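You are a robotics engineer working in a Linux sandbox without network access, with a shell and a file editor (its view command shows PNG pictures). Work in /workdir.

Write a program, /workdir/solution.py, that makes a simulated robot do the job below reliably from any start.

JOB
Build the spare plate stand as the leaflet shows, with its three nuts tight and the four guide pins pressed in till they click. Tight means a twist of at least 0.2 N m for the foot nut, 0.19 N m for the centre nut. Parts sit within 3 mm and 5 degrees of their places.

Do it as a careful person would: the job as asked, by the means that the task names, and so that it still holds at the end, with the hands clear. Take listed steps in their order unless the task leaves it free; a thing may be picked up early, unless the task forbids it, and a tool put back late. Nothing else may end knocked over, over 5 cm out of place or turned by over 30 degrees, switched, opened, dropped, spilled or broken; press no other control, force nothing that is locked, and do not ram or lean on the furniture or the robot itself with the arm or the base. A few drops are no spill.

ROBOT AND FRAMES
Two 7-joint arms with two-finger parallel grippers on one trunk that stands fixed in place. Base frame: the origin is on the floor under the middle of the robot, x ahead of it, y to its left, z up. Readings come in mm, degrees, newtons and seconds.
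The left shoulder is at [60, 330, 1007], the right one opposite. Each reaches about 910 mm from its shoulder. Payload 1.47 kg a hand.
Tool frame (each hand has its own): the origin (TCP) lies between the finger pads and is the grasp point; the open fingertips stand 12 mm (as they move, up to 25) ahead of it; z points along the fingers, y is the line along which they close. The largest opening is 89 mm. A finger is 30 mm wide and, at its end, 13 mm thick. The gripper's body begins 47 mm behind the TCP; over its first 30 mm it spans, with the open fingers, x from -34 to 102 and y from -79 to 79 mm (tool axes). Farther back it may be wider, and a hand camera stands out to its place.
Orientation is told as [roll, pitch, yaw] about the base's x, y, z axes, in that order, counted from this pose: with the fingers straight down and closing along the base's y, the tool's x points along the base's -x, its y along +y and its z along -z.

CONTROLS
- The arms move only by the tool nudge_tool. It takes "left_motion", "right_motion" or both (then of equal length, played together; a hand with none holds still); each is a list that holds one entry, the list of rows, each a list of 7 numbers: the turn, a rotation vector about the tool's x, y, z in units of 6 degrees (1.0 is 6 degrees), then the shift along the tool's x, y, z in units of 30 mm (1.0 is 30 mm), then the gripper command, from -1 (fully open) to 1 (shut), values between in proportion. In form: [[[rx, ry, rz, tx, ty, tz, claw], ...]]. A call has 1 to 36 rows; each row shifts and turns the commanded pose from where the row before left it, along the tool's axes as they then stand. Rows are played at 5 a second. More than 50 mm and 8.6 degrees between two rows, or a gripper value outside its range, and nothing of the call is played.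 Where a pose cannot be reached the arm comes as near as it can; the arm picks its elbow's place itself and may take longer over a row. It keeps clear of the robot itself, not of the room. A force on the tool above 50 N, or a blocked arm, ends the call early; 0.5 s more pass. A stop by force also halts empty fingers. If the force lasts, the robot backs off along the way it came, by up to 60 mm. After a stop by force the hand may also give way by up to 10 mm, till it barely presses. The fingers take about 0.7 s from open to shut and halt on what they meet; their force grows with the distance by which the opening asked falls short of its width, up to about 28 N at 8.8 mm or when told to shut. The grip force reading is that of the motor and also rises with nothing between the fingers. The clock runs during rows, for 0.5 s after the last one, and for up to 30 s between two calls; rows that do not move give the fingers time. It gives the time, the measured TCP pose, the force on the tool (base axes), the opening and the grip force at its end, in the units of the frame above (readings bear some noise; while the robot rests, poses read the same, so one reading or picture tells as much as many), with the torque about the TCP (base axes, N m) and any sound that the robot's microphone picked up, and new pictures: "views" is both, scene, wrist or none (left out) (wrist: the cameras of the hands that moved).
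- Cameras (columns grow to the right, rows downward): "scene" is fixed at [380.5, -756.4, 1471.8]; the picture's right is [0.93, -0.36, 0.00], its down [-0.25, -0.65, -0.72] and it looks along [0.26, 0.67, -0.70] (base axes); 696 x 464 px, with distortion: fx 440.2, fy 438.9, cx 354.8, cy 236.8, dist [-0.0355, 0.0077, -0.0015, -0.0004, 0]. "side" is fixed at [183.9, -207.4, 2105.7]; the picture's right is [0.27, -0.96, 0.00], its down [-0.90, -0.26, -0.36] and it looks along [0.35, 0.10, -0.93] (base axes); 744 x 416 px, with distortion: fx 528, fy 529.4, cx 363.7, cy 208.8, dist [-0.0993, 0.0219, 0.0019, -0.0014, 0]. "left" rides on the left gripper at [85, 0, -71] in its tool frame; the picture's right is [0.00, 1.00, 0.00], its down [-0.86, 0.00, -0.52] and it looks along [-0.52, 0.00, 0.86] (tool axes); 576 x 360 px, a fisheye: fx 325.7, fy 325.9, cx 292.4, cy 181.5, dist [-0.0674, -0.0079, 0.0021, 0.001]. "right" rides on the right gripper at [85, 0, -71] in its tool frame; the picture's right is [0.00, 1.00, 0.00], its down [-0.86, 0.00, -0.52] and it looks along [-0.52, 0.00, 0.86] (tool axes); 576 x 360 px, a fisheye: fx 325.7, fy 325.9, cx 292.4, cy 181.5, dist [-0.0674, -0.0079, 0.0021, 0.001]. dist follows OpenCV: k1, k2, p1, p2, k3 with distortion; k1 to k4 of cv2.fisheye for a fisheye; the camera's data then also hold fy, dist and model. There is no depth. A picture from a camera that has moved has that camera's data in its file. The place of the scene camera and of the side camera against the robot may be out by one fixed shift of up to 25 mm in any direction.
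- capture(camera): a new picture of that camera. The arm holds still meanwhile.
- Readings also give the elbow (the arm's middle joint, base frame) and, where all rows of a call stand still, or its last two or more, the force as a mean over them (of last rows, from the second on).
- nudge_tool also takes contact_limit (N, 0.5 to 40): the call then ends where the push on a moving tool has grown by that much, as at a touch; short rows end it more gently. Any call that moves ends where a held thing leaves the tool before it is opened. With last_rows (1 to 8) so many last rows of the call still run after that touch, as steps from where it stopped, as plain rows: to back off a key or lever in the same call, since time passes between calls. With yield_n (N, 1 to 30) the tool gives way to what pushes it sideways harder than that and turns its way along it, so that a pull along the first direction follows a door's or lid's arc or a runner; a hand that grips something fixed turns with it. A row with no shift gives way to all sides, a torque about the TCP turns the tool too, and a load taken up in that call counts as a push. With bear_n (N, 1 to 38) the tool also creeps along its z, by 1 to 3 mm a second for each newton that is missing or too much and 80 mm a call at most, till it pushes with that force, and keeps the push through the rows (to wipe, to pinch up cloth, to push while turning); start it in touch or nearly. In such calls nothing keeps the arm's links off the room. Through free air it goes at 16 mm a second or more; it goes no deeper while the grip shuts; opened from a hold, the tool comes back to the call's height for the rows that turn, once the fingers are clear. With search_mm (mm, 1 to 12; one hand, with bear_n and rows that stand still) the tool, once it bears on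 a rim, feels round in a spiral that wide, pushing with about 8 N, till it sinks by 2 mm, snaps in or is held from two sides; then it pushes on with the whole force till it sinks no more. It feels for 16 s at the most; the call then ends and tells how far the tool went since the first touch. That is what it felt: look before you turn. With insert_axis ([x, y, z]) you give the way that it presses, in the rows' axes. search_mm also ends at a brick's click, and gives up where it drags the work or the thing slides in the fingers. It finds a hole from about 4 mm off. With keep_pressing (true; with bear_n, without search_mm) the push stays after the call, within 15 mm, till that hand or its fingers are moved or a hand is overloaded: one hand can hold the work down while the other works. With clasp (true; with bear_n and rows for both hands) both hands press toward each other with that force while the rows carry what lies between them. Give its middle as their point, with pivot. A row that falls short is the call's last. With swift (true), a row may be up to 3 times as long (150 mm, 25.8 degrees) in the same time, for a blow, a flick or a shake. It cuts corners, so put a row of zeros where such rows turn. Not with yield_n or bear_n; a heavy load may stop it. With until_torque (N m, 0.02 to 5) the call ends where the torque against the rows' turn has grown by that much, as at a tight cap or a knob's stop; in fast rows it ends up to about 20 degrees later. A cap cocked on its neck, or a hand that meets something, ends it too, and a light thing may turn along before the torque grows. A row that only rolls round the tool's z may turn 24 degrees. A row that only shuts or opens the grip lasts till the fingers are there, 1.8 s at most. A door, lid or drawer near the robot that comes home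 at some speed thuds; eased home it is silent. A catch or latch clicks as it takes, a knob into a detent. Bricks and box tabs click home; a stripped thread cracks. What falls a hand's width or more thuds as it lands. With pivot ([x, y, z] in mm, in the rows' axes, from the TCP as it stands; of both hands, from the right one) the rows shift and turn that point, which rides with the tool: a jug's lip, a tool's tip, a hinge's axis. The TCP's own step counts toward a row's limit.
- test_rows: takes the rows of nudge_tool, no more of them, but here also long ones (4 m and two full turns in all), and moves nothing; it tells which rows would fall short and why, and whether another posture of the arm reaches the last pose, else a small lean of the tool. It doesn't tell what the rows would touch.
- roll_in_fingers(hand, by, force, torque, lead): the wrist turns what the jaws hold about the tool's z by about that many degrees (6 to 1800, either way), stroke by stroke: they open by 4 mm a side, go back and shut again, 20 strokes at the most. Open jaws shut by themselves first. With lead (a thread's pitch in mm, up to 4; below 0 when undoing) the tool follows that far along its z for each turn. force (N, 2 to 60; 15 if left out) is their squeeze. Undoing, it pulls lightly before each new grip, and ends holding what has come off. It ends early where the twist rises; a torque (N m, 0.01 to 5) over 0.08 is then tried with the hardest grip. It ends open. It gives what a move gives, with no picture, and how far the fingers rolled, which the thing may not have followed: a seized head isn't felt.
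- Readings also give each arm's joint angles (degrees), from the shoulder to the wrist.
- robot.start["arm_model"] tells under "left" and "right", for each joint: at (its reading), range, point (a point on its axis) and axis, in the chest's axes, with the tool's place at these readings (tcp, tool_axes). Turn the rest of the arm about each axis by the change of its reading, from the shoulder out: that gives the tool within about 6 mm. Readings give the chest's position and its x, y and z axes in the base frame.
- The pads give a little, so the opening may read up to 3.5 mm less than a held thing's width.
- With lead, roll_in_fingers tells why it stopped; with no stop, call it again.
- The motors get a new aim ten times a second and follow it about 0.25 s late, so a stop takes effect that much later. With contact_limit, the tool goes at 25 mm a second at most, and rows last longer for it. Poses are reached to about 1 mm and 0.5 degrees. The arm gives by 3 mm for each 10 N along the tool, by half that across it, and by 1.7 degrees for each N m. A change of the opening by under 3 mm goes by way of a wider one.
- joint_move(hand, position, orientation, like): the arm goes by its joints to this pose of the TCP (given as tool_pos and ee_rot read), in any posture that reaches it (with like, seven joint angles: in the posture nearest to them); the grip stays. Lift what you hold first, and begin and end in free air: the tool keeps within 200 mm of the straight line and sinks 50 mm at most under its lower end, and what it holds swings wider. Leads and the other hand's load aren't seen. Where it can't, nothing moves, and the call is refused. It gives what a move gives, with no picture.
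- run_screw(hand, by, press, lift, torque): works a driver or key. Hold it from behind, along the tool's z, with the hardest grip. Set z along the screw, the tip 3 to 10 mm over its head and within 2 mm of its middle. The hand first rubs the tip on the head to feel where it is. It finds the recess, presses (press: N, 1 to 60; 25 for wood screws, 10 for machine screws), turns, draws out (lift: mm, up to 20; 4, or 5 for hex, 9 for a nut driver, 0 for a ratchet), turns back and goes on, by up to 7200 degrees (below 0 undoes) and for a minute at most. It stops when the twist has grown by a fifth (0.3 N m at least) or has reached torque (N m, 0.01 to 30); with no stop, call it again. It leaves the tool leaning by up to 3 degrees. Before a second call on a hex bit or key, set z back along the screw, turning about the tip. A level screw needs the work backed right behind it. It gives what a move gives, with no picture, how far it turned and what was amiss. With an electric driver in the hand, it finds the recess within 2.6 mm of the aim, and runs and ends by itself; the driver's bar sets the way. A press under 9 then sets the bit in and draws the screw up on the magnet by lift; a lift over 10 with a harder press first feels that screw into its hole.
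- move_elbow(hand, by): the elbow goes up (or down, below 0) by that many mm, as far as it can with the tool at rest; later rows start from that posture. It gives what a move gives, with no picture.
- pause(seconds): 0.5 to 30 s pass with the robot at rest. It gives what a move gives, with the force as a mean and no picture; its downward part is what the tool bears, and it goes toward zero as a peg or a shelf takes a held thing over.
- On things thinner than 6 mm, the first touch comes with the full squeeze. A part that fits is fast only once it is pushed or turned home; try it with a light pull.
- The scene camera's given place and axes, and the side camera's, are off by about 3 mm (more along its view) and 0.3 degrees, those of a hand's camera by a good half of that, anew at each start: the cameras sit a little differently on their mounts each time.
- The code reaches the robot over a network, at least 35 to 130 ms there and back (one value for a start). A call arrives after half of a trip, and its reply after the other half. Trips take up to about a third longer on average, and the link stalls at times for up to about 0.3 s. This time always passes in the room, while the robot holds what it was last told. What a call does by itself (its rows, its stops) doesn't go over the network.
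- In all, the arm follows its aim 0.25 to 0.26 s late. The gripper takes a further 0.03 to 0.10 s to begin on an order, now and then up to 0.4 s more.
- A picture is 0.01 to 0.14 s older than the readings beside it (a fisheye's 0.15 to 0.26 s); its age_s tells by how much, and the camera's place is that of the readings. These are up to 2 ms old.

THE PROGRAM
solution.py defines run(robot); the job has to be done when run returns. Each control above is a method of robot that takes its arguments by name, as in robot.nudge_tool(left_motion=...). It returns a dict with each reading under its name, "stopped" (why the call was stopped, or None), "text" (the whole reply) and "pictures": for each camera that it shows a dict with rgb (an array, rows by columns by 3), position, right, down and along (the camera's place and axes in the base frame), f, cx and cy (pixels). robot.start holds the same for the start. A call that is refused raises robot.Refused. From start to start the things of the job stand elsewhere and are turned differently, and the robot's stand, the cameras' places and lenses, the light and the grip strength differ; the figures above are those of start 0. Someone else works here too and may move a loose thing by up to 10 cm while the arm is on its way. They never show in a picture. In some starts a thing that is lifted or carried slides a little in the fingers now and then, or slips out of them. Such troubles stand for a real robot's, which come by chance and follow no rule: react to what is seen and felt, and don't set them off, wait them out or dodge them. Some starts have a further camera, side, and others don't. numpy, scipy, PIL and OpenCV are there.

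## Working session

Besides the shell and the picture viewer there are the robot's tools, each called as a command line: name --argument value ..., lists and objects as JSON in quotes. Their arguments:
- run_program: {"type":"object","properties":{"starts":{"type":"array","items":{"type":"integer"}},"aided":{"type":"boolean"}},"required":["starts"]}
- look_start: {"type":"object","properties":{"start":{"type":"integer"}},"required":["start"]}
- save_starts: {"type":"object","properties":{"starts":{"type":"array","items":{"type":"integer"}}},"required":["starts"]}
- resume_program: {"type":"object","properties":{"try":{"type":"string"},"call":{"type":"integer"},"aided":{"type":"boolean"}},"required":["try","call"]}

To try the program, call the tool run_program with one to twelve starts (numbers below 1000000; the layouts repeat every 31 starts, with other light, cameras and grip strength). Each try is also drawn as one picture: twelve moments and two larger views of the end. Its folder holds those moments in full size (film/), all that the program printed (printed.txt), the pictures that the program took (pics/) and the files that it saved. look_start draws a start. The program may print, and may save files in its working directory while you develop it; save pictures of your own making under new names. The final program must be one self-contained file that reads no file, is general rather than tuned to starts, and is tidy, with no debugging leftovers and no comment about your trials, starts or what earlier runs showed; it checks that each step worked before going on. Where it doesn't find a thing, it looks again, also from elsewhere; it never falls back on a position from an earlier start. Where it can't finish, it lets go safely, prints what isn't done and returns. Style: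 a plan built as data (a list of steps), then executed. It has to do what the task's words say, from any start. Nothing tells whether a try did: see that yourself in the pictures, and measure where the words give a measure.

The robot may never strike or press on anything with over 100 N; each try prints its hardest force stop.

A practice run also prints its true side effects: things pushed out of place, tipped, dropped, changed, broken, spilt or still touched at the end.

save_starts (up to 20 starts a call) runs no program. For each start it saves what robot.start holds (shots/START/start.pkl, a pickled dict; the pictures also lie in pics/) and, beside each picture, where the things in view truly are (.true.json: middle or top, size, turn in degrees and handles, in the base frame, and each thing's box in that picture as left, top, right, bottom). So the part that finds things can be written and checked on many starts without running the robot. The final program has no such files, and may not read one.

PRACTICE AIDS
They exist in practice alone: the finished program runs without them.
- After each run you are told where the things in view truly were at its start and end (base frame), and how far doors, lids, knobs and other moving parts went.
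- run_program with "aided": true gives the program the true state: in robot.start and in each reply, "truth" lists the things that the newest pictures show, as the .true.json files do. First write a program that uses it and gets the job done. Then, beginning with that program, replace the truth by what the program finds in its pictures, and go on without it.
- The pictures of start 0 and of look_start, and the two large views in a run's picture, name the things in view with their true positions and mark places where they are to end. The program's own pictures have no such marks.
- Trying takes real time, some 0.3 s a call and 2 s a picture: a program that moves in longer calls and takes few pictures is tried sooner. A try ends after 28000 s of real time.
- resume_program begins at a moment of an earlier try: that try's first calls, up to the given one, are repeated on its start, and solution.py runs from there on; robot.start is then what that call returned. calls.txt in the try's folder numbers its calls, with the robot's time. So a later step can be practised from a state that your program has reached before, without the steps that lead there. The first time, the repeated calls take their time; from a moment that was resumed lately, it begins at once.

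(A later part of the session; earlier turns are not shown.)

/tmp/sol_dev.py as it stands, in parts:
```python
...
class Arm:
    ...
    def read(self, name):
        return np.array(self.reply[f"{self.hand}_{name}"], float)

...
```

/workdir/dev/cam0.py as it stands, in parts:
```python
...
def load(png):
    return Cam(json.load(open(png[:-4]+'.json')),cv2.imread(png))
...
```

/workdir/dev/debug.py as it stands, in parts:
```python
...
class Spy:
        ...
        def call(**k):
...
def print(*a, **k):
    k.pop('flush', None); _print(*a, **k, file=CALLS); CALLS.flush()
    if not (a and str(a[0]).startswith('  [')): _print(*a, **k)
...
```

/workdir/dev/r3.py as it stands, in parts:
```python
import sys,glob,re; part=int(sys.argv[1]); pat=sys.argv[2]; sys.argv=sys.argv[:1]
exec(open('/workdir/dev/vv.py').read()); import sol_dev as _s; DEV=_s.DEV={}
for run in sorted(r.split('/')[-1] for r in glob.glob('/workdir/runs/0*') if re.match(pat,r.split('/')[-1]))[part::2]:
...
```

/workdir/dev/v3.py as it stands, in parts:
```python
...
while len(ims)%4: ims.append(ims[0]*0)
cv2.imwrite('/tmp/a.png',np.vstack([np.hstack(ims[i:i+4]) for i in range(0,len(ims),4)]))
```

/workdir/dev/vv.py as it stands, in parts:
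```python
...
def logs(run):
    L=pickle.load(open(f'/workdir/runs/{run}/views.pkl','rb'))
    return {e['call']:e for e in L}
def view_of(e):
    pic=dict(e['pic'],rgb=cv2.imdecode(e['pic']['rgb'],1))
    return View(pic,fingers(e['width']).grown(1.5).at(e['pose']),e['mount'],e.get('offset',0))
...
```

run_program --starts '[55,69,74,75,77,81,91,92,93,94,95,96]' --aided true

```text
start 55: the program ran to its end; ended at 1867 s after 971 calls; force stops 0; side effects: none; picture: runs/032_start55/film.png
truly, at the start (base frame, mm): stand column middle [722.0, 279.0, 808.0], turned -74.0 degrees; stand slide middle [876.0, 122.0, 785.0], turned -155.0 degrees; nest carrier middle [599.0, -275.0, 760.0], turned -86.0 degrees; nest rail middle [552.0, 382.0, 748.0], turned -49.0 degrees; nest rail middle [642.0, 400.0, 748.0], turned -92.0 degrees; foot nut middle [736.0, -139.0, 748.0], turned -67.0 degrees; foot nut middle [566.0, 174.0, 748.0], turned 23.0 degrees; centre nut middle [761.0, 103.0, 746.0], turned -63.0 degrees; guide pin middle [703.0, -442.0, 759.0], turned -24.0 degrees; guide pin middle [709.0, -296.0, 759.0], turned 4.0 degrees; guide pin middle [592.0, -515.0, 759.0], turned 149.0 degrees; guide pin middle [733.0, -181.0, 759.0], turned 84.0 degrees; wooden rest middle [599.0, -275.0, 746.0], turned -86.0 degrees; stand base middle [630.0, -25.0, 757.0], turned -90.0 degrees; parts holder middle [630.0, -430.0, 748.0], turned -90.0 degrees
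truly, at the end (base frame, mm): stand column middle [629.0, -25.0, 821.0], turned -89.0 degrees; stand slide middle [629.0, -24.0, 879.0], turned 91.0 degrees; nest carrier middle [629.0, -25.0, 911.0], turned -90.0 degrees; nest rail middle [660.0, -24.0, 921.0], turned 91.0 degrees; nest rail middle [598.0, -25.0, 921.0], turned 91.0 degrees; foot nut middle [629.0, -103.0, 767.0], turned -67.0 degrees; foot nut middle [628.0, 53.0, 767.0], turned 114.0 degrees; centre nut middle [629.0, -24.0, 919.0], turned -94.0 degrees; guide pin middle [580.0, -87.0, 924.0], turned 7.0 degrees; guide pin middle [679.0, 38.0, 925.0], turned 39.0 degrees; guide pin middle [680.0, -86.0, 925.0], turned 149.0 degrees; guide pin middle [579.0, 37.0, 925.0], turned 69.0 degrees; tin lid middle [530.0, 588.0, 757.0], turned -90.0 degrees
lay rail 1: the part slipped out of the left hand
lay rail 2: the part slipped out of the left hand
lay rail 2: the part slipped out of the left hand
The stand is built.
END call 971 t 1867 real 2423 cpu 182

start 69: the program ran to its end; ended at 1730 s after 830 calls; force stops 0; side effects: none; picture: runs/032_start69/film.png
truly, at the start (base frame, mm): stand column middle [735.0, 327.0, 808.0], turned -22.0 degrees; stand slide middle [681.0, 152.0, 785.0], turned 162.0 degrees; nest carrier middle [566.0, -252.0, 760.0], turned -100.0 degrees; nest rail middle [546.0, 296.0, 748.0], turned 105.0 degrees; nest rail middle [845.0, 67.0, 748.0], turned -83.0 degrees; foot nut middle [585.0, 136.0, 748.0], turned -124.0 degrees; foot nut middle [479.0, 39.0, 748.0], turned -113.0 degrees; centre nut middle [772.0, -6.0, 746.0], turned -19.0 degrees; guide pin middle [542.0, -505.0, 759.0], turned -38.0 degrees; guide pin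 middle [503.0, -424.0, 759.0], turned 132.0 degrees; guide pin middle [707.0, -186.0, 759.0], turned -91.0 degrees; guide pin middle [487.0, -479.0, 759.0], turned -85.0 degrees; wooden rest middle [566.0, -252.0, 746.0], turned -100.0 degrees; stand base middle [580.0, -25.0, 757.0], turned -90.0 degrees; parts holder middle [580.0, -430.0, 748.0], turned -90.0 degrees; tin lid middle [480.0, 588.0, 757.0], turned -90.0 degrees
truly, at the end (base frame, mm): stand column middle [579.0, -25.0, 821.0], turned -89.0 degrees; stand slide middle [579.0, -25.0, 879.0], turned 90.0 degrees; nest carrier middle [579.0, -25.0, 911.0], turned -90.0 degrees; nest rail middle [548.0, -24.0, 921.0], turned -90.0 degrees; nest rail middle [610.0, -25.0, 921.0], turned -90.0 degrees; foot nut middle [578.0, 53.0, 767.0], turned -35.0 degrees; foot nut middle [579.0, -103.0, 767.0], turned -27.0 degrees; centre nut middle [579.0, -25.0, 919.0], turned -31.0 degrees; guide pin middle [529.0, -87.0, 924.0], turned -8.0 degrees; guide pin middle [629.0, 37.0, 924.0], turned 162.0 degrees; guide pin middle [529.0, 37.0, 924.0], turned -165.0 degrees; guide pin middle [629.0, -87.0, 924.0], turned 102.0 degrees; tin lid middle [480.0, 588.0, 757.0], turned -90.0 degrees
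lay rail 1: the part slipped out of the left hand
press in guide pin 3: the part slipped out of the right hand
The stand is built.
END call 830 t 1730 real 2328 cpu 154

start 74: the program ran to its end; ended at 1467 s after 700 calls; force stops 0; side effects: none; picture: runs/032_start74/film.png
truly, at the start (base frame, mm): stand column middle [799.0, 261.0, 808.0], turned -5.0 degrees; stand slide middle [576.0, 161.0, 785.0], turned 87.0 degrees; nest carrier middle [596.0, -239.0, 760.0], turned 85.0 degrees; nest rail middle [471.0, 282.0, 748.0], turned 85.0 degrees; nest rail middle [608.0, 283.0, 748.0], turned -76.0 degrees; foot nut middle [745.0, 132.0, 748.0], turned 73.0 degrees; foot nut middle [688.0, 29.0, 748.0], turned -108.0 degrees; centre nut middle [837.0, 1.0, 746.0], turned 28.0 degrees; guide pin middle [499.0, -226.0, 759.0], turned 5.0 degrees; guide pin middle [602.0, -349.0, 759.0], turned -136.0 degrees; guide pin middle [495.0, -475.0, 759.0], turned 38.0 degrees; guide pin middle [697.0, -214.0, 759.0], turned 66.0 degrees; wooden rest middle [570.0, -258.0, 746.0], turned -98.0 degrees; stand base middle [580.0, -25.0, 757.0], turned -90.0 degrees; parts holder middle [580.0, -430.0, 748.0], turned -90.0 degrees
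truly, at the end (base frame, mm): stand column middle [579.0, -24.0, 821.0], turned -90.0 degrees; stand slide middle [579.0, -24.0, 879.0], turned 90.0 degrees; nest carrier middle [579.0, -24.0, 911.0], turned 90.0 degrees; nest rail middle [610.0, -24.0, 921.0], turned 90.0 degrees; nest rail middle [548.0, -24.0, 921.0], turned -90.0 degrees; foot nut middle [579.0, -103.0, 767.0], turned 72.0 degrees; foot nut middle [578.0, 53.0, 767.0], turned -124.0 degrees; centre nut middle [579.0, -24.0, 919.0], turned 55.0 degrees; guide pin middle [529.0, 37.0, 925.0], turned 21.0 degrees; guide pin middle [529.0, -87.0, 925.0], turned -121.0 degrees; guide pin middle [630.0, -86.0, 925.0], turned 38.0 degrees; guide pin middle [629.0, 38.0, 924.0], turned 81.0 degrees; tin lid middle [480.0, 588.0, 757.0], turned -90.0 degrees
The stand is built.
END call 700 t 1467 real 2028 cpu 101

start 75: the program ran to its end; ended at 1529 s after 698 calls; force stops 0; side effects: none; picture: runs/032_start75/film.png
truly, at the start (base frame, mm): stand column middle [748.0, 246.0, 808.0], turned 132.0 degrees; stand slide middle [466.0, 213.0, 785.0], turned -115.0 degrees; nest carrier middle [467.0, -184.0, 756.0], turned -170.0 degrees; nest rail middle [542.0, 374.0, 748.0], turned -86.0 degrees; nest rail middle [613.0, 234.0, 748.0], turned -108.0 degrees; foot nut middle [735.0, 102.0, 748.0], turned 165.0 degrees; foot nut middle [635.0, -20.0, 748.0], turned 168.0 degrees; centre nut middle [602.0, -168.0, 746.0], turned -15.0 degrees; guide pin middle [659.0, -315.0, 759.0], turned 137.0 degrees; guide pin middle [455.0, -303.0, 759.0], turned 125.0 degrees; guide pin middle [635.0, -357.0, 759.0], turned 75.0 degrees; guide pin middle [536.0, -492.0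, 759.0], turned 175.0 degrees; wooden rest middle [486.0, -175.0, 746.0], turned -87.0 degrees; stand base middle [530.0, 25.0, 757.0], turned -90.0 degrees; parts holder middle [530.0, -380.0, 748.0], turned -90.0 degrees; leaflet middle [784.0, -265.0, 873.0], turned -90.0 degrees
truly, at the end (base frame, mm): stand column middle [529.0, 26.0, 821.0], turned 91.0 degrees; stand slide middle [529.0, 26.0, 879.0], turned 91.0 degrees; nest carrier middle [529.0, 26.0, 911.0], turned 91.0 degrees; nest rail middle [560.0, 26.0, 921.0], turned 91.0 degrees; nest rail middle [498.0, 25.0, 921.0], turned 91.0 degrees; foot nut middle [529.0, -53.0, 767.0], turned -31.0 degrees; foot nut middle [528.0, 103.0, 767.0], turned -28.0 degrees; centre nut middle [529.0, 26.0, 919.0], turned -17.0 degrees; guide pin middle [579.0, 89.0, 925.0], turned 170.0 degrees; guide pin middle [478.0, 87.0, 924.0], turned 156.0 degrees; guide pin middle [480.0, -36.0, 925.0], turned 106.0 degrees; guide pin middle [580.0, -36.0, 924.0], turned 175.0 degrees; tin lid middle [430.0, 638.0, 757.0], turned -90.0 degrees
The stand is built.
END call 698 t 1529 real 2104 cpu 116

start 77: the program ran to its end; ended at 1881 s after 919 calls; force stops 0; side effects: none; picture: runs/032_start77/film.png
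truly, at the start (base frame, mm): stand column middle [521.0, 331.0, 808.0], turned -92.0 degrees; stand slide middle [524.0, 158.0, 785.0], turned -169.0 degrees; nest carrier middle [582.0, -294.0, 760.0], turned -81.0 degrees; nest rail middle [562.0, 69.0, 748.0], turned -177.0 degrees; nest rail middle [642.0, 284.0, 748.0], turned -93.0 degrees; foot nut middle [752.0, 269.0, 748.0], turned 74.0 degrees; foot nut middle [774.0, -77.0, 748.0], turned 4.0 degrees; centre nut middle [706.0, 71.0, 746.0], turned 169.0 degrees; guide pin middle [660.0, -533.0, 759.0], turned -167.0 degrees; guide pin middle [688.0, -380.0, 759.0], turned -30.0 degrees; guide pin middle [574.0, -570.0, 759.0], turned 80.0 degrees; guide pin middle [521.0, -411.0, 759.0], turned 85.0 degrees; stand base middle [580.0, -75.0, 757.0], turned -90.0 degrees; wooden rest middle [582.0, -294.0, 746.0], turned -81.0 degrees
truly, at the end (base frame, mm): stand column middle [578.0, -75.0, 821.0], turned 90.0 degrees; stand slide middle [579.0, -75.0, 879.0], turned 90.0 degrees; nest carrier middle [579.0, -75.0, 911.0], turned 90.0 degrees; nest rail middle [610.0, -75.0, 921.0], turned -90.0 degrees; nest rail middle [548.0, -75.0, 921.0], turned -90.0 degrees; foot nut middle [578.0, 3.0, 767.0], turned -3.0 degrees; foot nut middle [579.0, -153.0, 767.0], turned 110.0 degrees; centre nut middle [579.0, -75.0, 919.0], turned 121.0 degrees; guide pin middle [629.0, -137.0, 925.0], turned 157.0 degrees; guide pin middle [629.0, -13.0, 924.0], turned -5.0 degrees; guide pin middle [529.0, -137.0, 924.0], turned 140.0 degrees; guide pin middle [528.0, -13.0, 925.0], turned -80.0 degrees; tin lid middle [480.0, 538.0, 757.0], turned -90.0 degrees; steriliser tin middle [480.0, 752.0, 758.0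], turned -90.0 degrees
put on the first foot nut: the part slipped out of the right hand
put on the first foot nut: the part slipped out of the left hand
put on the second foot nut: the part slipped out of the right hand
press in guide pin 2: the part slipped out of the right hand
press in guide pin 3: the part slipped out of the right hand
The stand is built.
END call 919 t 1881 real 2424 cpu 220

start 81: the program ran to its end; ended at 1539 s after 705 calls; force stops 0; side effects: none; picture: runs/032_start81/film.png
truly, at the start (base frame, mm): stand column middle [715.0, 173.0, 808.0], turned -81.0 degrees; stand slide middle [491.0, 118.0, 785.0], turned -143.0 degrees; nest carrier middle [455.0, -315.0, 760.0], turned -95.0 degrees; nest rail middle [539.0, 299.0, 748.0], turned 167.0 degrees; nest rail middle [445.0, 280.0, 748.0], turned 95.0 degrees; foot nut middle [416.0, -125.0, 748.0], turned -93.0 degrees; foot nut middle [743.0, -49.0, 748.0], turned -16.0 degrees; centre nut middle [554.0, -231.0, 746.0], turned 95.0 degrees; guide pin middle [626.0, -536.0, 759.0], turned 177.0 degrees; guide pin middle [623.0, -467.0, 759.0], turned 162.0 degrees; guide pin middle [615.0, -358.0, 759.0], turned 77.0 degrees; guide pin middle [632.0, -259.0, 759.0], turned 26.0 degrees; leaflet middle [768.0, -327.0, 873.0], turned -90.0 degrees; wooden rest middle [485.0, -290.0, 746.0], turned -91.0 degrees; parts holder middle [530.0, -480.0, 748.0], turned -90.0 degrees; stand base middle [530.0, -75.0, 757.0], turned -90.0 degrees
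truly, at the end (base frame, mm): stand column middle [529.0, -75.0, 821.0], turned -90.0 degrees; stand slide middle [529.0, -75.0, 879.0], turned 90.0 degrees; nest carrier middle [529.0, -75.0, 911.0], turned -90.0 degrees; nest rail middle [560.0, -75.0, 921.0], turned 90.0 degrees; nest rail middle [498.0, -74.0, 921.0], turned 90.0 degrees; foot nut middle [529.0, 3.0, 767.0], turned 66.0 degrees; foot nut middle [529.0, -153.0, 767.0], turned 83.0 degrees; centre nut middle [529.0, -75.0, 919.0], turned 60.0 degrees; guide pin middle [579.0, -137.0, 924.0], turned 176.0 degrees; guide pin middle [479.0, -137.0, 924.0], turned -169.0 degrees; guide pin middle [580.0, -13.0, 924.0], turned 106.0 degrees; guide pin middle [479.0, -12.0, 925.0], turned 131.0 degrees; tin lid middle [430.0, 538.0, 757.0], turned -90.0 degrees; steriliser tin middle [430.0, 752.0, 758.0], turned -90.0 degrees
The stand is built.
END call 705 t 1539 real 2174 cpu 210

start 91: the program ran to its end; ended at 1482 s after 722 calls; force stops 0; side effects: none; picture: runs/032_start91/film.png
truly, at the start (base frame, mm): stand column middle [767.0, 215.0, 808.0], turned -90.0 degrees; stand slide middle [673.0, 156.0, 785.0], turned 80.0 degrees; nest carrier middle [570.0, -258.0, 760.0], turned 123.0 degrees; nest rail middle [579.0, 380.0, 748.0], turned -122.0 degrees; nest rail middle [861.0, 112.0, 748.0], turned -118.0 degrees; foot nut middle [772.0, 7.0, 748.0], turned 133.0 degrees; foot nut middle [654.0, 301.0, 748.0], turned 36.0 degrees; centre nut middle [613.0, 140.0, 746.0], turned 178.0 degrees; guide pin middle [538.0, -383.0, 759.0], turned -82.0 degrees; guide pin middle [730.0, -411.0, 759.0], turned -82.0 degrees; guide pin middle [694.0, -218.0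, 759.0], turned -64.0 degrees; guide pin middle [663.0, -513.0, 759.0], turned 51.0 degrees; stand base middle [630.0, -25.0, 757.0], turned -90.0 degrees; wooden rest middle [580.0, -244.0, 746.0], turned -85.0 degrees
truly, at the end (base frame, mm): stand column middle [629.0, -24.0, 821.0], turned -90.0 degrees; stand slide middle [629.0, -24.0, 879.0], turned 90.0 degrees; nest carrier middle [629.0, -24.0, 911.0], turned 90.0 degrees; nest rail middle [660.0, -24.0, 921.0], turned 90.0 degrees; nest rail middle [598.0, -25.0, 921.0], turned 90.0 degrees; foot nut middle [629.0, -103.0, 767.0], turned 130.0 degrees; foot nut middle [628.0, 53.0, 767.0], turned 92.0 degrees; centre nut middle [629.0, -24.0, 919.0], turned 158.0 degrees; guide pin middle [679.0, 38.0, 925.0], turned -113.0 degrees; guide pin middle [579.0, -86.0, 925.0], turned -67.0 degrees; guide pin middle [579.0, 38.0, 924.0], turned -94.0 degrees; guide pin middle [679.0, -86.0, 925.0], turned 36.0 degrees; tin lid middle [530.0, 588.0, 757.0], turned -90.0 degrees
The stand is built.
END call 722 t 1482 real 2063 cpu 111

start 92: the program ran to its end; ended at 1397 s after 654 calls; force stops 0; side effects: none; picture: runs/032_start92/film.png
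truly, at the start (base frame, mm): stand column middle [591.0, 362.0, 808.0], turned 108.0 degrees; stand slide middle [691.0, 54.0, 785.0], turned -79.0 degrees; nest carrier middle [399.0, -220.0, 760.0], turned -82.0 degrees; nest rail middle [446.0, 199.0, 748.0], turned 18.0 degrees; nest rail middle [389.0, 305.0, 748.0], turned -78.0 degrees; foot nut middle [604.0, 94.0, 748.0], turned -18.0 degrees; foot nut middle [699.0, 203.0, 748.0], turned -27.0 degrees; centre nut middle [331.0, 16.0, 746.0], turned -62.0 degrees; guide pin middle [365.0, -354.0, 759.0], turned -52.0 degrees; guide pin middle [487.0, -493.0, 759.0], turned 105.0 degrees; guide pin middle [501.0, -446.0, 759.0], turned -72.0 degrees; guide pin middle [536.0, -233.0, 759.0], turned 52.0 degrees; stand base middle [430.0, 25.0, 757.0], turned -90.0 degrees; wooden rest middle [399.0, -220.0, 746.0], turned -82.0 degrees; leaflet middle [672.0, -294.0, 873.0], turned -90.0 degrees; parts holder middle [430.0, -380.0, 748.0], turned -90.0 degrees
truly, at the end (base frame, mm): stand column middle [429.0, 25.0, 821.0], turned 90.0 degrees; stand slide middle [429.0, 25.0, 879.0], turned -90.0 degrees; nest carrier middle [429.0, 25.0, 911.0], turned -90.0 degrees; nest rail middle [398.0, 26.0, 921.0], turned -90.0 degrees; nest rail middle [460.0, 25.0, 921.0], turned -90.0 degrees; foot nut middle [429.0, 103.0, 767.0], turned -172.0 degrees; foot nut middle [429.0, -53.0, 767.0], turned 134.0 degrees; centre nut middle [429.0, 25.0, 919.0], turned 53.0 degrees; guide pin middle [480.0, 87.0, 925.0], turned 22.0 degrees; guide pin middle [479.0, -37.0, 924.0], turned 106.0 degrees; guide pin middle [378.0, -37.0, 925.0], turned 123.0 degrees; guide pin middle [379.0, 87.0, 924.0], turned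 81.0 degrees; tin lid middle [330.0, 638.0, 757.0], turned -90.0 degrees; steriliser tin middle [330.0, 852.0, 758.0], turned -90.0 degrees
The stand is built.
END call 654 t 1397 real 1964 cpu 96

start 93: the program ran to its end; ended at 1546 s after 712 calls; force stops 0; side effects: none; picture: runs/032_start93/film.png
truly, at the start (base frame, mm): stand column middle [800.0, 82.0, 808.0], turned 49.0 degrees; stand slide middle [525.0, 131.0, 785.0], turned 162.0 degrees; nest carrier middle [543.0, -315.0, 757.0], turned 159.0 degrees; nest rail middle [693.0, 254.0, 748.0], turned -101.0 degrees; nest rail middle [555.0, 331.0, 748.0], turned -107.0 degrees; foot nut middle [770.0, -44.0, 748.0], turned 28.0 degrees; foot nut middle [615.0, 274.0, 748.0], turned 13.0 degrees; centre nut middle [650.0, 119.0, 746.0], turned -31.0 degrees; guide pin middle [682.0, -343.0, 759.0], turned -19.0 degrees; guide pin middle [701.0, -195.0, 759.0], turned 42.0 degrees; guide pin middle [500.0, -470.0, 759.0], turned -7.0 degrees; guide pin middle [664.0, -381.0, 759.0], turned 179.0 degrees; stand base middle [580.0, -75.0, 757.0], turned -90.0 degrees; wooden rest middle [572.0, -294.0, 746.0], turned -114.0 degrees
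truly, at the end (base frame, mm): stand column middle [579.0, -75.0, 821.0], turned 90.0 degrees; stand slide middle [579.0, -74.0, 879.0], turned 90.0 degrees; nest carrier middle [579.0, -74.0, 911.0], turned -90.0 degrees; nest rail middle [548.0, -74.0, 921.0], turned 90.0 degrees; nest rail middle [610.0, -74.0, 921.0], turned 90.0 degrees; foot nut middle [578.0, 3.0, 767.0], turned -141.0 degrees; foot nut middle [579.0, -153.0, 767.0], turned 21.0 degrees; centre nut middle [579.0, -74.0, 919.0], turned -65.0 degrees; guide pin middle [629.0, -12.0, 924.0], turned 11.0 degrees; guide pin middle [529.0, -12.0, 925.0], turned -123.0 degrees; guide pin middle [629.0, -136.0, 924.0], turned -8.0 degrees; guide pin middle [529.0, -136.0, 924.0], turned -166.0 degrees; tin lid middle [480.0, 538.0, 757.0], turned -90.0 degrees; steriliser tin middle [480.0, 752.0, 758.0], turned -90.0 degrees
The stand is built.
END call 712 t 1546 real 2066 cpu 122

start 94: the program ran to its end; ended at 4190 s after 1269 calls; force stops 0; side effects: none; picture: runs/032_start94/film.png
truly, at the start (base frame, mm): stand column middle [688.0, 232.0, 808.0], turned -69.0 degrees; stand slide middle [860.0, 171.0, 785.0], turned -156.0 degrees; nest carrier middle [609.0, -316.0, 755.0], turned 91.0 degrees; nest rail middle [528.0, 135.0, 748.0], turned 82.0 degrees; nest rail middle [809.0, 50.0, 748.0], turned -4.0 degrees; foot nut middle [541.0, 347.0, 748.0], turned -166.0 degrees; foot nut middle [708.0, -80.0, 748.0], turned 150.0 degrees; centre nut middle [688.0, 6.0, 746.0], turned 108.0 degrees; guide pin middle [506.0, -435.0, 759.0], turned 67.0 degrees; guide pin middle [620.0, -581.0, 759.0], turned -121.0 degrees; guide pin middle [499.0, -395.0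, 759.0], turned 17.0 degrees; guide pin middle [503.0, -495.0, 759.0], turned -142.0 degrees; wooden rest middle [556.0, -289.0, 746.0], turned -115.0 degrees; parts holder middle [580.0, -480.0, 748.0], turned -90.0 degrees; leaflet middle [814.0, -339.0, 873.0], turned -93.0 degrees; stand base middle [580.0, -75.0, 757.0], turned -90.0 degrees
truly, at the end (base frame, mm): stand column middle [578.0, -75.0, 821.0], turned -90.0 degrees; stand slide middle [578.0, -75.0, 879.0], turned 91.0 degrees; nest carrier middle [609.0, -316.0, 755.0], turned 91.0 degrees; nest rail middle [528.0, 135.0, 748.0], turned 82.0 degrees; nest rail middle [809.0, 50.0, 748.0], turned -4.0 degrees; foot nut middle [578.0, 3.0, 767.0], turned -88.0 degrees; foot nut middle [579.0, -153.0, 767.0], turned -86.0 degrees; centre nut middle [688.0, 6.0, 746.0], turned 108.0 degrees; guide pin middle [506.0, -435.0, 759.0], turned 67.0 degrees; guide pin middle [620.0, -581.0, 759.0], turned -121.0 degrees; guide pin middle [499.0, -395.0, 759.0], turned 17.0 degrees; guide pin middle [503.0, -495.0, 759.0], turned -142.0 degrees; tin lid middle [480.0, 538.0, 757.0], turned -90.0 degrees; steriliser tin middle [480.0, 752.0, 758.0], turned -90.0 degrees
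lay the carrier on the slide: no carrier is within reach
lay the carrier on the slide: no carrier is within reach
lay the carrier on the slide: no carrier is within reach
lay the carrier on the slide: no carrier is within reach
lay the carrier on the slide: no carrier is within reach
lay the carrier on the slide: no carrier is within reach
lay the carrier on the slide: no carrier is within reach
lay the carrier on the slide: no carrier is within reach
Not done: lay the carrier on the slide, put on the centre nut, tighten the centre nut, lay rail 1, lay rail 2, press in guide pin 1, press in guide pin 2, press in guide pin 3, press in guide pin 4, check the rails and pins, take the hands away
END call 1269 t 4190 real 4838 cpu 1860

start 95: the program ran to its end; ended at 2579 s after 1075 calls; force stops 0; side effects: none; picture: runs/032_start95/film.png
truly, at the start (base frame, mm): stand column middle [775.0, 385.0, 808.0], turned 82.0 degrees; stand slide middle [612.0, 322.0, 785.0], turned 55.0 degrees; nest carrier middle [557.0, -149.0, 760.0], turned -90.0 degrees; nest rail middle [555.0, 502.0, 748.0], turned -123.0 degrees; nest rail middle [694.0, 463.0, 748.0], turned -82.0 degrees; foot nut middle [637.0, 240.0, 748.0], turned -89.0 degrees; foot nut middle [806.0, 199.0, 748.0], turned -106.0 degrees; centre nut middle [533.0, 120.0, 746.0], turned 67.0 degrees; guide pin middle [725.0, -211.0, 759.0], turned -171.0 degrees; guide pin middle [729.0, -403.0, 759.0], turned -52.0 degrees; guide pin middle [692.0, -230.0, 759.0], turned -114.0 degrees; guide pin middle [679.0, -109.0, 759.0], turned 175.0 degrees; wooden rest middle [590.0, -159.0, 746.0], turned -72.0 degrees; stand base middle [630.0, 75.0, 757.0], turned -90.0 degrees
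truly, at the end (base frame, mm): stand column middle [628.0, 75.0, 821.0], turned -89.0 degrees; stand slide middle [628.0, 75.0, 879.0], turned -90.0 degrees; nest carrier middle [628.0, 74.0, 911.0], turned -90.0 degrees; nest rail middle [538.0, -1.0, 801.0], turned -60.0 degrees; nest rail middle [597.0, 74.0, 921.0], turned 90.0 degrees; foot nut middle [627.0, 153.0, 767.0], turned 29.0 degrees; foot nut middle [628.0, -3.0, 767.0], turned 58.0 degrees; centre nut middle [628.0, 75.0, 919.0], turned 125.0 degrees; guide pin middle [725.0, -211.0, 759.0], turned -171.0 degrees; guide pin middle [729.0, -403.0, 759.0], turned -52.0 degrees; guide pin middle [692.0, -230.0, 759.0], turned -114.0 degrees; guide pin middle [679.0, -109.0, 759.0], turned 175.0 degrees
put on the second foot nut: the foot nut has slipped in the hand
put on the second foot nut: the part slipped out of the left hand
put on the second foot nut: no foot nut is within reach
lay rail 1: the part slipped out of the left hand
lay rail 2: the part slipped out of the left hand
lay rail 2: no rail is within reach
lay rail 2: there is no room for the hand
lay rail 2: there is no room for the hand
lay rail 2: there is no room for the hand
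lay rail 2: there is no room for the hand
lay rail 2: there is no room for the hand
lay rail 2: there is no room for the hand
Not done: lay rail 2, press in guide pin 1, press in guide pin 2, press in guide pin 3, press in guide pin 4, check the rails and pins, take the hands away
END call 1075 t 2579 real 3082 cpu 622

start 96: the program ran to its end; ended at 1503 s after 694 calls; force stops 0; side effects: none; picture: runs/032_start96/film.png
truly, at the start (base frame, mm): stand column middle [753.0, 321.0, 808.0], turned -86.0 degrees; stand slide middle [778.0, 119.0, 785.0], turned -166.0 degrees; nest carrier middle [620.0, -215.0, 760.0], turned -90.0 degrees; nest rail middle [561.0, 378.0, 748.0], turned -41.0 degrees; nest rail middle [683.0, 348.0, 748.0], turned -89.0 degrees; foot nut middle [532.0, -7.0, 748.0], turned 57.0 degrees; foot nut middle [916.0, 256.0, 748.0], turned -74.0 degrees; centre nut middle [617.0, 229.0, 746.0], turned -43.0 degrees; guide pin middle [733.0, -93.0, 759.0], turned 66.0 degrees; guide pin middle [631.0, -474.0, 759.0], turned 140.0 degrees; guide pin middle [535.0, -267.0, 759.0], turned 160.0 degrees; guide pin middle [746.0, -285.0, 759.0], turned 28.0 degrees; stand base middle [630.0, 25.0, 757.0], turned -90.0 degrees; wooden rest middle [620.0, -215.0, 746.0], turned -90.0 degrees; tin lid middle [530.0, 638.0, 757.0], turned -90.0 degrees
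truly, at the end (base frame, mm): stand column middle [629.0, 25.0, 821.0], turned -90.0 degrees; stand slide middle [629.0, 26.0, 879.0], turned 90.0 degrees; nest carrier middle [629.0, 25.0, 911.0], turned -90.0 degrees; nest rail middle [660.0, 26.0, 921.0], turned -90.0 degrees; nest rail middle [598.0, 26.0, 921.0], turned 90.0 degrees; foot nut middle [628.0, 103.0, 767.0], turned -60.0 degrees; foot nut middle [629.0, -53.0, 767.0], turned -72.0 degrees; centre nut middle [629.0, 26.0, 919.0], turned -71.0 degrees; guide pin middle [579.0, 87.0, 924.0], turned -25.0 degrees; guide pin middle [679.0, -37.0, 925.0], turned 126.0 degrees; guide pin middle [578.0, -37.0, 925.0], turned -117.0 degrees; guide pin middle [679.0, 87.0, 925.0], turned 58.0 degrees
lay the carrier on the slide: the part slipped out of the right hand
The stand is built.
END call 694 t 1503 real 2070 cpu 112
```

```bash
cd /workdir; grep -n "carrier\|wooden\|holder" runs/032_start94/trace.txt | cut -c1-260 | head -40; cat dev/off.py dev/vv.py dev/p1.py
```

```text
56:  [54 123] discover search 2 ['carrier', 'guide pin'] -> cpu 10.75
59:  [57 137] discover search 3 ['carrier', 'guide pin'] -> cpu 13.69
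64:  [62 163] discover search 4 ['carrier', 'guide pin'] -> cpu 11.4
67:  [65 178] discover search 5 ['carrier', 'guide pin'] -> cpu 12.09
70:  [68 193] discover search 6 ['carrier', 'guide pin'] -> cpu 10.79
73:  [71 207] discover search 7 ['carrier', 'guide pin'] -> carrier [ 608. -315.  746.    0.   -5.   91.] cpu 12.67
81:  [81 238] discover examine 3 ['carrier'] -> cpu 3.78
126:  [119 302] discover examine 3 ['carrier'] -> cpu 3.07
131:  [125 313] discover search 2 ['carrier', 'guide pin'] -> cpu 9.79
135:  [129 328] discover search 3 ['carrier', 'guide pin'] -> cpu 12.27
140:  [134 351] discover search 4 ['carrier', 'guide pin'] -> cpu 14.11
143:  [137 370] discover search 5 ['carrier', 'guide pin'] -> carrier [ 608. -315.  746.    1.   -5.   91.] cpu 14.36
151:  [147 404] discover examine 3 ['carrier'] -> cpu 3.4
156:  [152 419] discover search 6 ['carrier', 'guide pin'] -> carrier [ 608. -315.  746.    0.   -5.   91.] cpu 14.25
164:  [162 454] discover examine 3 ['carrier'] -> cpu 3.93
168:  [166 468] discover search 7 ['carrier', 'guide pin'] -> carrier [ 608. -315.  746.    0.   -5.   91.] cpu 14.96
176:  [176 501] discover examine 3 ['carrier'] -> cpu 4.06
184:  [185 521] discover examine 3 ['carrier'] -> cpu 4.09
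189:  [191 533] discover search 2 ['carrier', 'guide pin'] -> cpu 12.03
192:  [194 549] discover search 3 ['carrier', 'guide pin'] -> cpu 11.33
196:  [198 571] discover search 4 ['carrier', 'guide pin'] -> cpu 12.63
199:  [201 588] discover search 5 ['carrier', 'guide pin'] -> cpu 14.53
202:  [204 606] discover search 6 ['carrier', 'guide pin'] -> carrier [ 608. -314.  746.    0.   -5.   91.] cpu 14.43
210:  [214 640] discover examine 3 ['carrier'] -> cpu 3.77
214:  [218 654] discover search 7 ['carrier', 'guide pin'] -> carrier [ 608. -314.  746.    0.   -5.   91.] cpu 14.81
222:  [228 687] discover examine 3 ['carrier'] -> cpu 3.74
267:  [267 755] discover examine 3 ['carrier'] -> cpu 3.79
272:  [273 767] discover search 2 ['carrier', 'guide pin'] -> cpu 12.63
276:  [277 785] discover search 3 ['carrier', 'guide pin'] -> cpu 12.1
281:  [282 808] discover search 4 ['carrier', 'guide pin'] -> cpu 11.25
284:  [285 823] discover search 5 ['carrier', 'guide pin'] -> cpu 11.3
287:  [288 838] discover search 6 ['carrier', 'guide pin'] -> carrier [ 608. -314.  746.    0.   -5.   91.] cpu 11.48
295:  [298 868] discover examine 3 ['carrier'] -> cpu 3.21
300:  [303 882] discover search 7 ['carrier', 'guide pin'] -> carrier [ 608. -314.  746.    0.   -5.   91.] cpu 13.89
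308:  [313 915] discover examine 3 ['carrier'] -> cpu 3.22
455:  [455 1260] discover examine 3 ['carrier'] -> cpu 3.87
460:  [461 1272] discover search 2 ['carrier', 'guide pin'] -> cpu 11.4
464:  [465 1289] discover search 3 ['carrier', 'guide pin'] -> cpu 8.58
468:  [469 1307] discover search 4 ['carrier', 'guide pin'] -> cpu 9.93
471:  [472 1321] discover search 5 ['carrier', 'guide pin'] -> carrier [ 609. -315.  746.    0.   -5.   91.] cpu 13.86
import sys,pickle,time,os; sys.path.insert(0,'/workdir/dev')
from load import source
exec(source())
np.set_printoptions(precision=1,suppress=True,linewidth=190)
KINDS={k.name:k for k in list(globals().values()) if isinstance(k,Kind)}
def six(P): return np.r_[P[:3,3],Rotation.from_matrix(P[:3,:3]).as_euler('xyz',degrees=True)]
def state(run,step):
    d=pickle.load(open(f'/workdir/runs/{run}/states.pkl','rb'))[step][1]; b=Bench()
    b.things=[Thing(KINDS[n],p,l) for n,p,l in d['things']]; b.room=Solids(*d['room']); b.xs,b.ys=d['xs'],d['ys']; return b
DEV={}
def note(*a): print(*a)
UPTO='g'; exec(open('/workdir/dev/vt.py').read().split('def fingers')[0])
exec('names='+open('/workdir/dev/vt.py').read().split('\nnames=')[1])
KINDS={k.name:k for k in list(globals().values()) if isinstance(k,Kind)}
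def logs(run):
    L=pickle.load(open(f'/workdir/runs/{run}/views.pkl','rb'))
    return {e['call']:e for e in L}
def view_of(e):
    pic=dict(e['pic'],rgb=cv2.imdecode(e['pic']['rgb'],1))
    return View(pic,fingers(e['width']).grown(1.5).at(e['pose']),e['mount'],e.get('offset',0))
def others_of(e,kind,P):
    return union(KINDS[n].solids.at(p) for n,p,l,ld in e['things'] if not (n==kind.name and norm(p[:3,3]-P[:3,3])<12) and not ld)
def six(P): return np.r_[P[:3,3],Rotation.from_matrix(P[:3,:3]).as_euler('xyz',degrees=True)]
if __name__=='__main__' and len(sys.argv)>2:
    L=logs(sys.argv[1]); ims=[]
    for c in sys.argv[2:]:
        e=L[int(c)]; v=view_of(e)
        full=cv2.imdecode(e['pic']['rgb'],1)[...,::-1]; full=cv2.copyMakeBorder(cv2.resize(full,(420,262)),0,158,0,0,0); cv2.putText(full,c+' '+e['by'],(5,290),0,.6,(255,255,255)); ims.append(full)
        for n,p0,P,s,who in e.get('fits',[])[:3]:
            im=overlay(v,KINDS[n],P,420,others_of(e,KINDS[n],P)); cv2.putText(im,f'{c} {who} {s:.2f}',(5,18),0,.6,(0,255,255)); ims.append(im)
    sheet(ims,4)
UPTO='f'; exec(open('/workdir/dev/pt.py').read())
SE=[(COLUMN,(0,0,13),21),(FOOT_NUT,(78,0,19),15),(FOOT_NUT,(-78,0,19),15),(SLIDE,(0,0,94),55),(CARRIER,(0,0,162),23),(CENTRE_NUT,(0,0,172),13),(RAIL,(0,31.5,172),7),(RAIL,(0,-31.5,172),7)]+[(PIN,(x,y,164),8) for x,y in corners(62,50)]
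for s in map(int,sys.argv[1:]):
    b=bench_of(s); B=b.all(BASE)[0].pose; t0=time.time(); out=''
    for k,o,e in SE:
        goal=B@frame(o); tag=f' {k.name[:3]}:'
        if k is FOOT_NUT and o[0]>0:
            def arc():
                return min((st.first-st.last if st else 0) for st in (plan_strokes(b,k,B@frame((x,0,19))) for x in (78,-78)))
            if arc()<50:
                m=plan_clearing(b,apply(B,[(78,0,19),(-78,0,19)]),lambda:arc()>=50); out+=f'({arc():.0f} '+(f'{m.thing.kind.name} {m.cost:.0f} {m.goal[:2,3]-B[:2,3]}' if m else 'NONE')+')'
                if m: m.thing.pose=m.goal
        for it in range(5 if k is CARRIER else 0):
            m=next(filter(None,(plan_fetching(b,t) for kk in (CENTRE_NUT,RAIL,PIN) for t in b.all(kk,True))),None)
            if not m: break
            t=m.thing; out+=f' FETCH {m.purpose} {t.kind.name}{t.place[:2]}>{m.goal[:2,3]} {m.hand[0]}{tool_angles(m.grip.pose)[1]:.0f}/{m.cost:.0f}'
            t.pose=m.goal if m.purpose=='stage' else t.pose@frame(yaw=wrap(2*tool_angles(m.grip.pose)[0])/2)
        for it in range(4):
            m=plan_move(b,b.all(k,True),goal,e+20)
            if not m: t=b.all(k,True)[0]; out+=tag+'NONE'; break
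            t=m.thing; pit=tool_angles(m.grip.pose)[1]
            if m.purpose!='fit' or abs(pit)>33 or m.cost>8: out+=f'{tag}{m.hand[0]}{pit:.0f}'+('x' if m.grip.width>75 else '')+f'/{m.cost:.0f}'
            if m.purpose=='fit': break
            out+='>'+m.purpose+' '+t.kind.name+str(m.goal[:2,3])+'>'
            t.pose=m.goal if m.purpose=='stage' else t.pose@frame(yaw=wrap(2*tool_angles(m.grip.pose)[0])/2)
        t.pose=goal; t.loose=False
        if 'nut' in k.name:
            st=plan_strokes(b,k,t.pose,t); out+='[NONE]' if not st else f"[{st.hand[0]}{tool_angles(st.grip.pose)[1]:.0f} {st.first-st.last:.0f}]"
    print(s,out,f'{time.time()-t0:.0f}s',flush=True)
```

View /workdir/runs/032_start94/film.png

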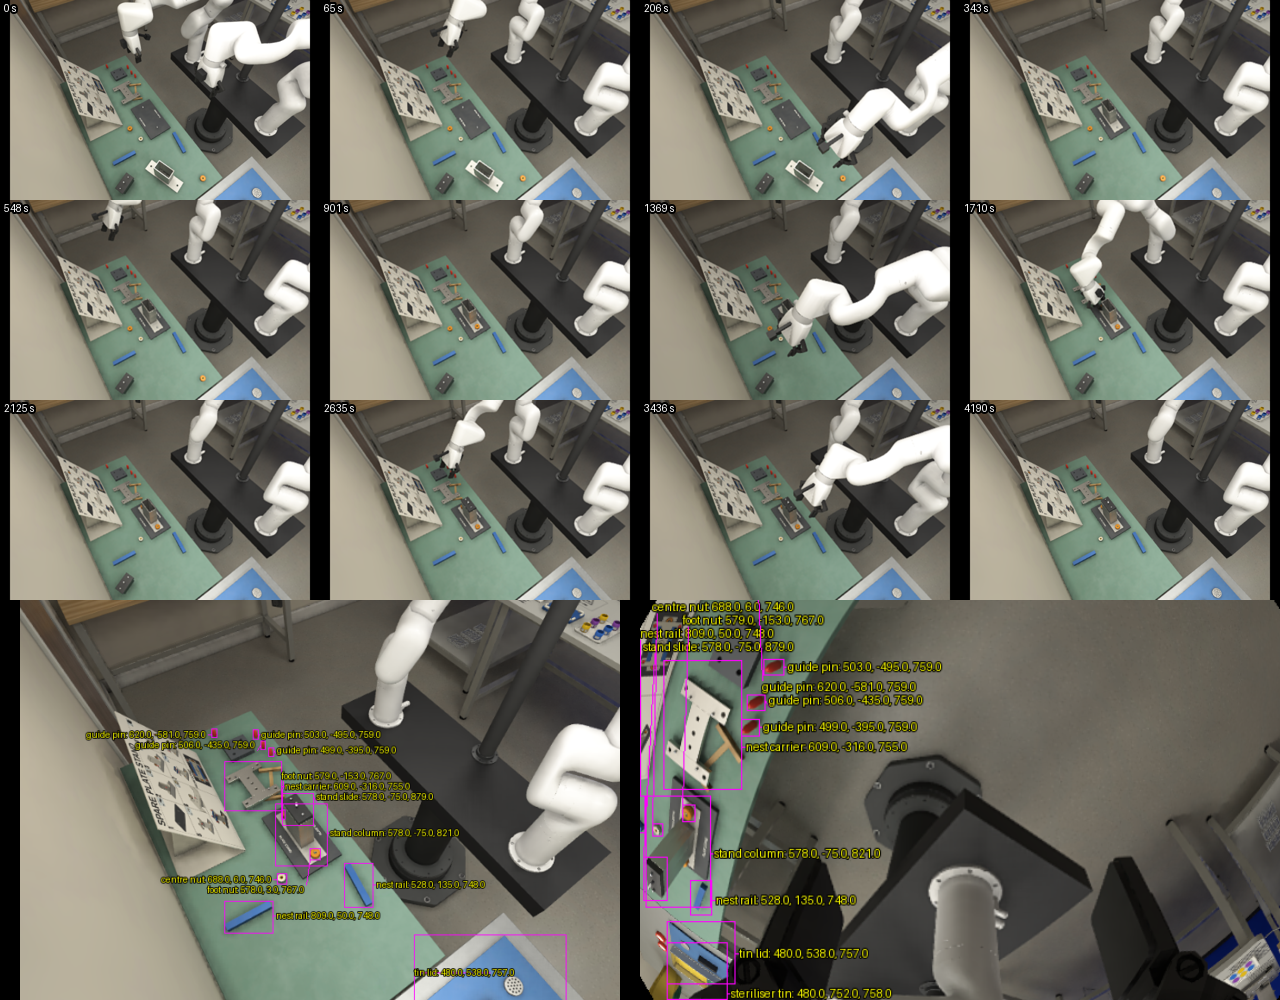

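```bash
cd /workdir; sed -n 1,84p runs/032_start94/trace.txt | grep "^  \[" | cut -c1-200; cat > dev/l1.py <<'EOF'
# labels viewer: l1.py RUN call...
import sys; args=sys.argv[1:]; sys.argv=sys.argv[:1]
exec(open('/workdir/dev/vv.py').read())
L=logs(args[0]); ims=[]
COL=np.array([(90,160,90),(40,100,40),(220,220,220),(60,60,60),(255,100,0),(0,0,255),(0,165,255),(120,190,220),(255,0,255)],np.uint8)
for c in args[1:]:
    e=L[int(c)]; v=view_of(e)
    full=cv2.imdecode(e['pic']['rgb'],1)[...,::-1].copy(); cv2.putText(full,c+' '+e['by'],(5,20),0,.6,(255,255,255))
    ims.append(np.hstack([full,COL[v.labels]]))
cv2.imwrite('/tmp/a.png',np.vstack(ims))
EOF
python - <<'EOF'
import pickle
L=pickle.load(open('/workdir/runs/032_start94/views.pkl','rb'))
print([(e['call'],e['hand'][0],e['by']) for e in L[:30]])
EOF
```

```text
  [0 0] STEP 0 find the base
  [6 10] discover measure_room 2 ['leaflet'] -> leaflet [ 825. -202.  740.    0.    0.   86.] cpu 5.02
  [6 10] discover find_base 2 ['base'] -> base [581. -74. 740.   0.   0.  90.] cpu 2.27
  [6 10] STEP 1 find the parts
  [48 85] discover survey 13  -> cpu 32.92
  [48 85] leaflet [ 824.62 -202.42  740.      0.      0.     86.39]
  [48 85] leaflet's board [ 824.62 -202.42  740.      0.      0.    -93.61]
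  [48 85] base [579.73 -75.11 740.     0.     0.    89.93]
  [48 85] column [688.5  231.47 740.     0.     0.   111.02]
  [48 85] slide [859.2  170.56 740.     0.     0.    23.77]
  [48 85] rail [527.49 135.11 740.     0.     0.    82.18]
  [48 85] rail [808.7   49.21 740.     0.     0.   176.39]
  [48 85] foot nut [707.72 -80.03 740.     0.     0.     0.  ]
  [48 85] foot nut [540.77 346.58 740.     0.     0.     0.  ]
  [48 85] guide pin [ 498.55 -395.51  740.      0.      0.      0.  ]
  [48 85] centre nut [687.41   5.72 740.     0.     0.     0.  ]
  [48 85] mounts [-0.64 -0.45  0.32 -0.18 -0.03  0.14  0.    0.    0.  ] [-0.95 -0.07  1.84 -0.06  0.12  0.06 -0.49 -0.83  0.  ]
  [48 85] STEP 2 set the column on the base
  [54 123] discover search 2 ['carrier', 'guide pin'] -> cpu 10.75
  [57 137] discover search 3 ['carrier', 'guide pin'] -> cpu 13.69
  [62 163] discover search 4 ['carrier', 'guide pin'] -> cpu 11.4
  [65 178] discover search 5 ['carrier', 'guide pin'] -> cpu 12.09
  [68 193] discover search 6 ['carrier', 'guide pin'] -> cpu 10.79
  [71 207] discover search 7 ['carrier', 'guide pin'] -> carrier [ 608. -315.  746.    0.   -5.   91.] cpu 12.67
  [81 238] discover examine 3 ['carrier'] -> cpu 3.78
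  [81 238] plan fit left column [688.5  231.47 740.     0.     0.   111.02] lean 0.0 cost 0.28 goal [579.73 -75.11 753.  ] cpu 0.05
[(3, 'l', 'find_base'), (6, 'r', 'find_base'), (10, 'l', 'look_from'), (13, 'l', 'look_from'), (16, 'l', 'look_from'), (19, 'l', 'look_from'), (22, 'l', 'look_from'), (25, 'l', 'look_from'), (29, 'l', 'look_from'), (33, 'r', 'look_from'), (36, 'r', 'look_from'), (39, 'r', 'look_from'), (42, 'r', 'look_from'), (45, 'r', 'look_from'), (48, 'r', 'look_from'), (51, 'r', 'look_from'), (54, 'r', 'look_from'), (57, 'r', 'look_from'), (62, 'l', 'look_from'), (65, 'l', 'look_from'), (68, 'l', 'look_from'), (71, 'l', 'look_from'), (75, 'r', 'look_from'), (78, 'r', 'look_from'), (81, 'r', 'look_from'), (85, 'l', 'approach'), (89, 'l', 'approach'), (93, 'l', 'take'), (97, 'l', 'take_aim'), (100, 'l', 'take_aim')]
```

```bash
cd /workdir; OMP_NUM_THREADS=1 python dev/l1.py 032_start94 33 36 78
```

```text
(no output)
```

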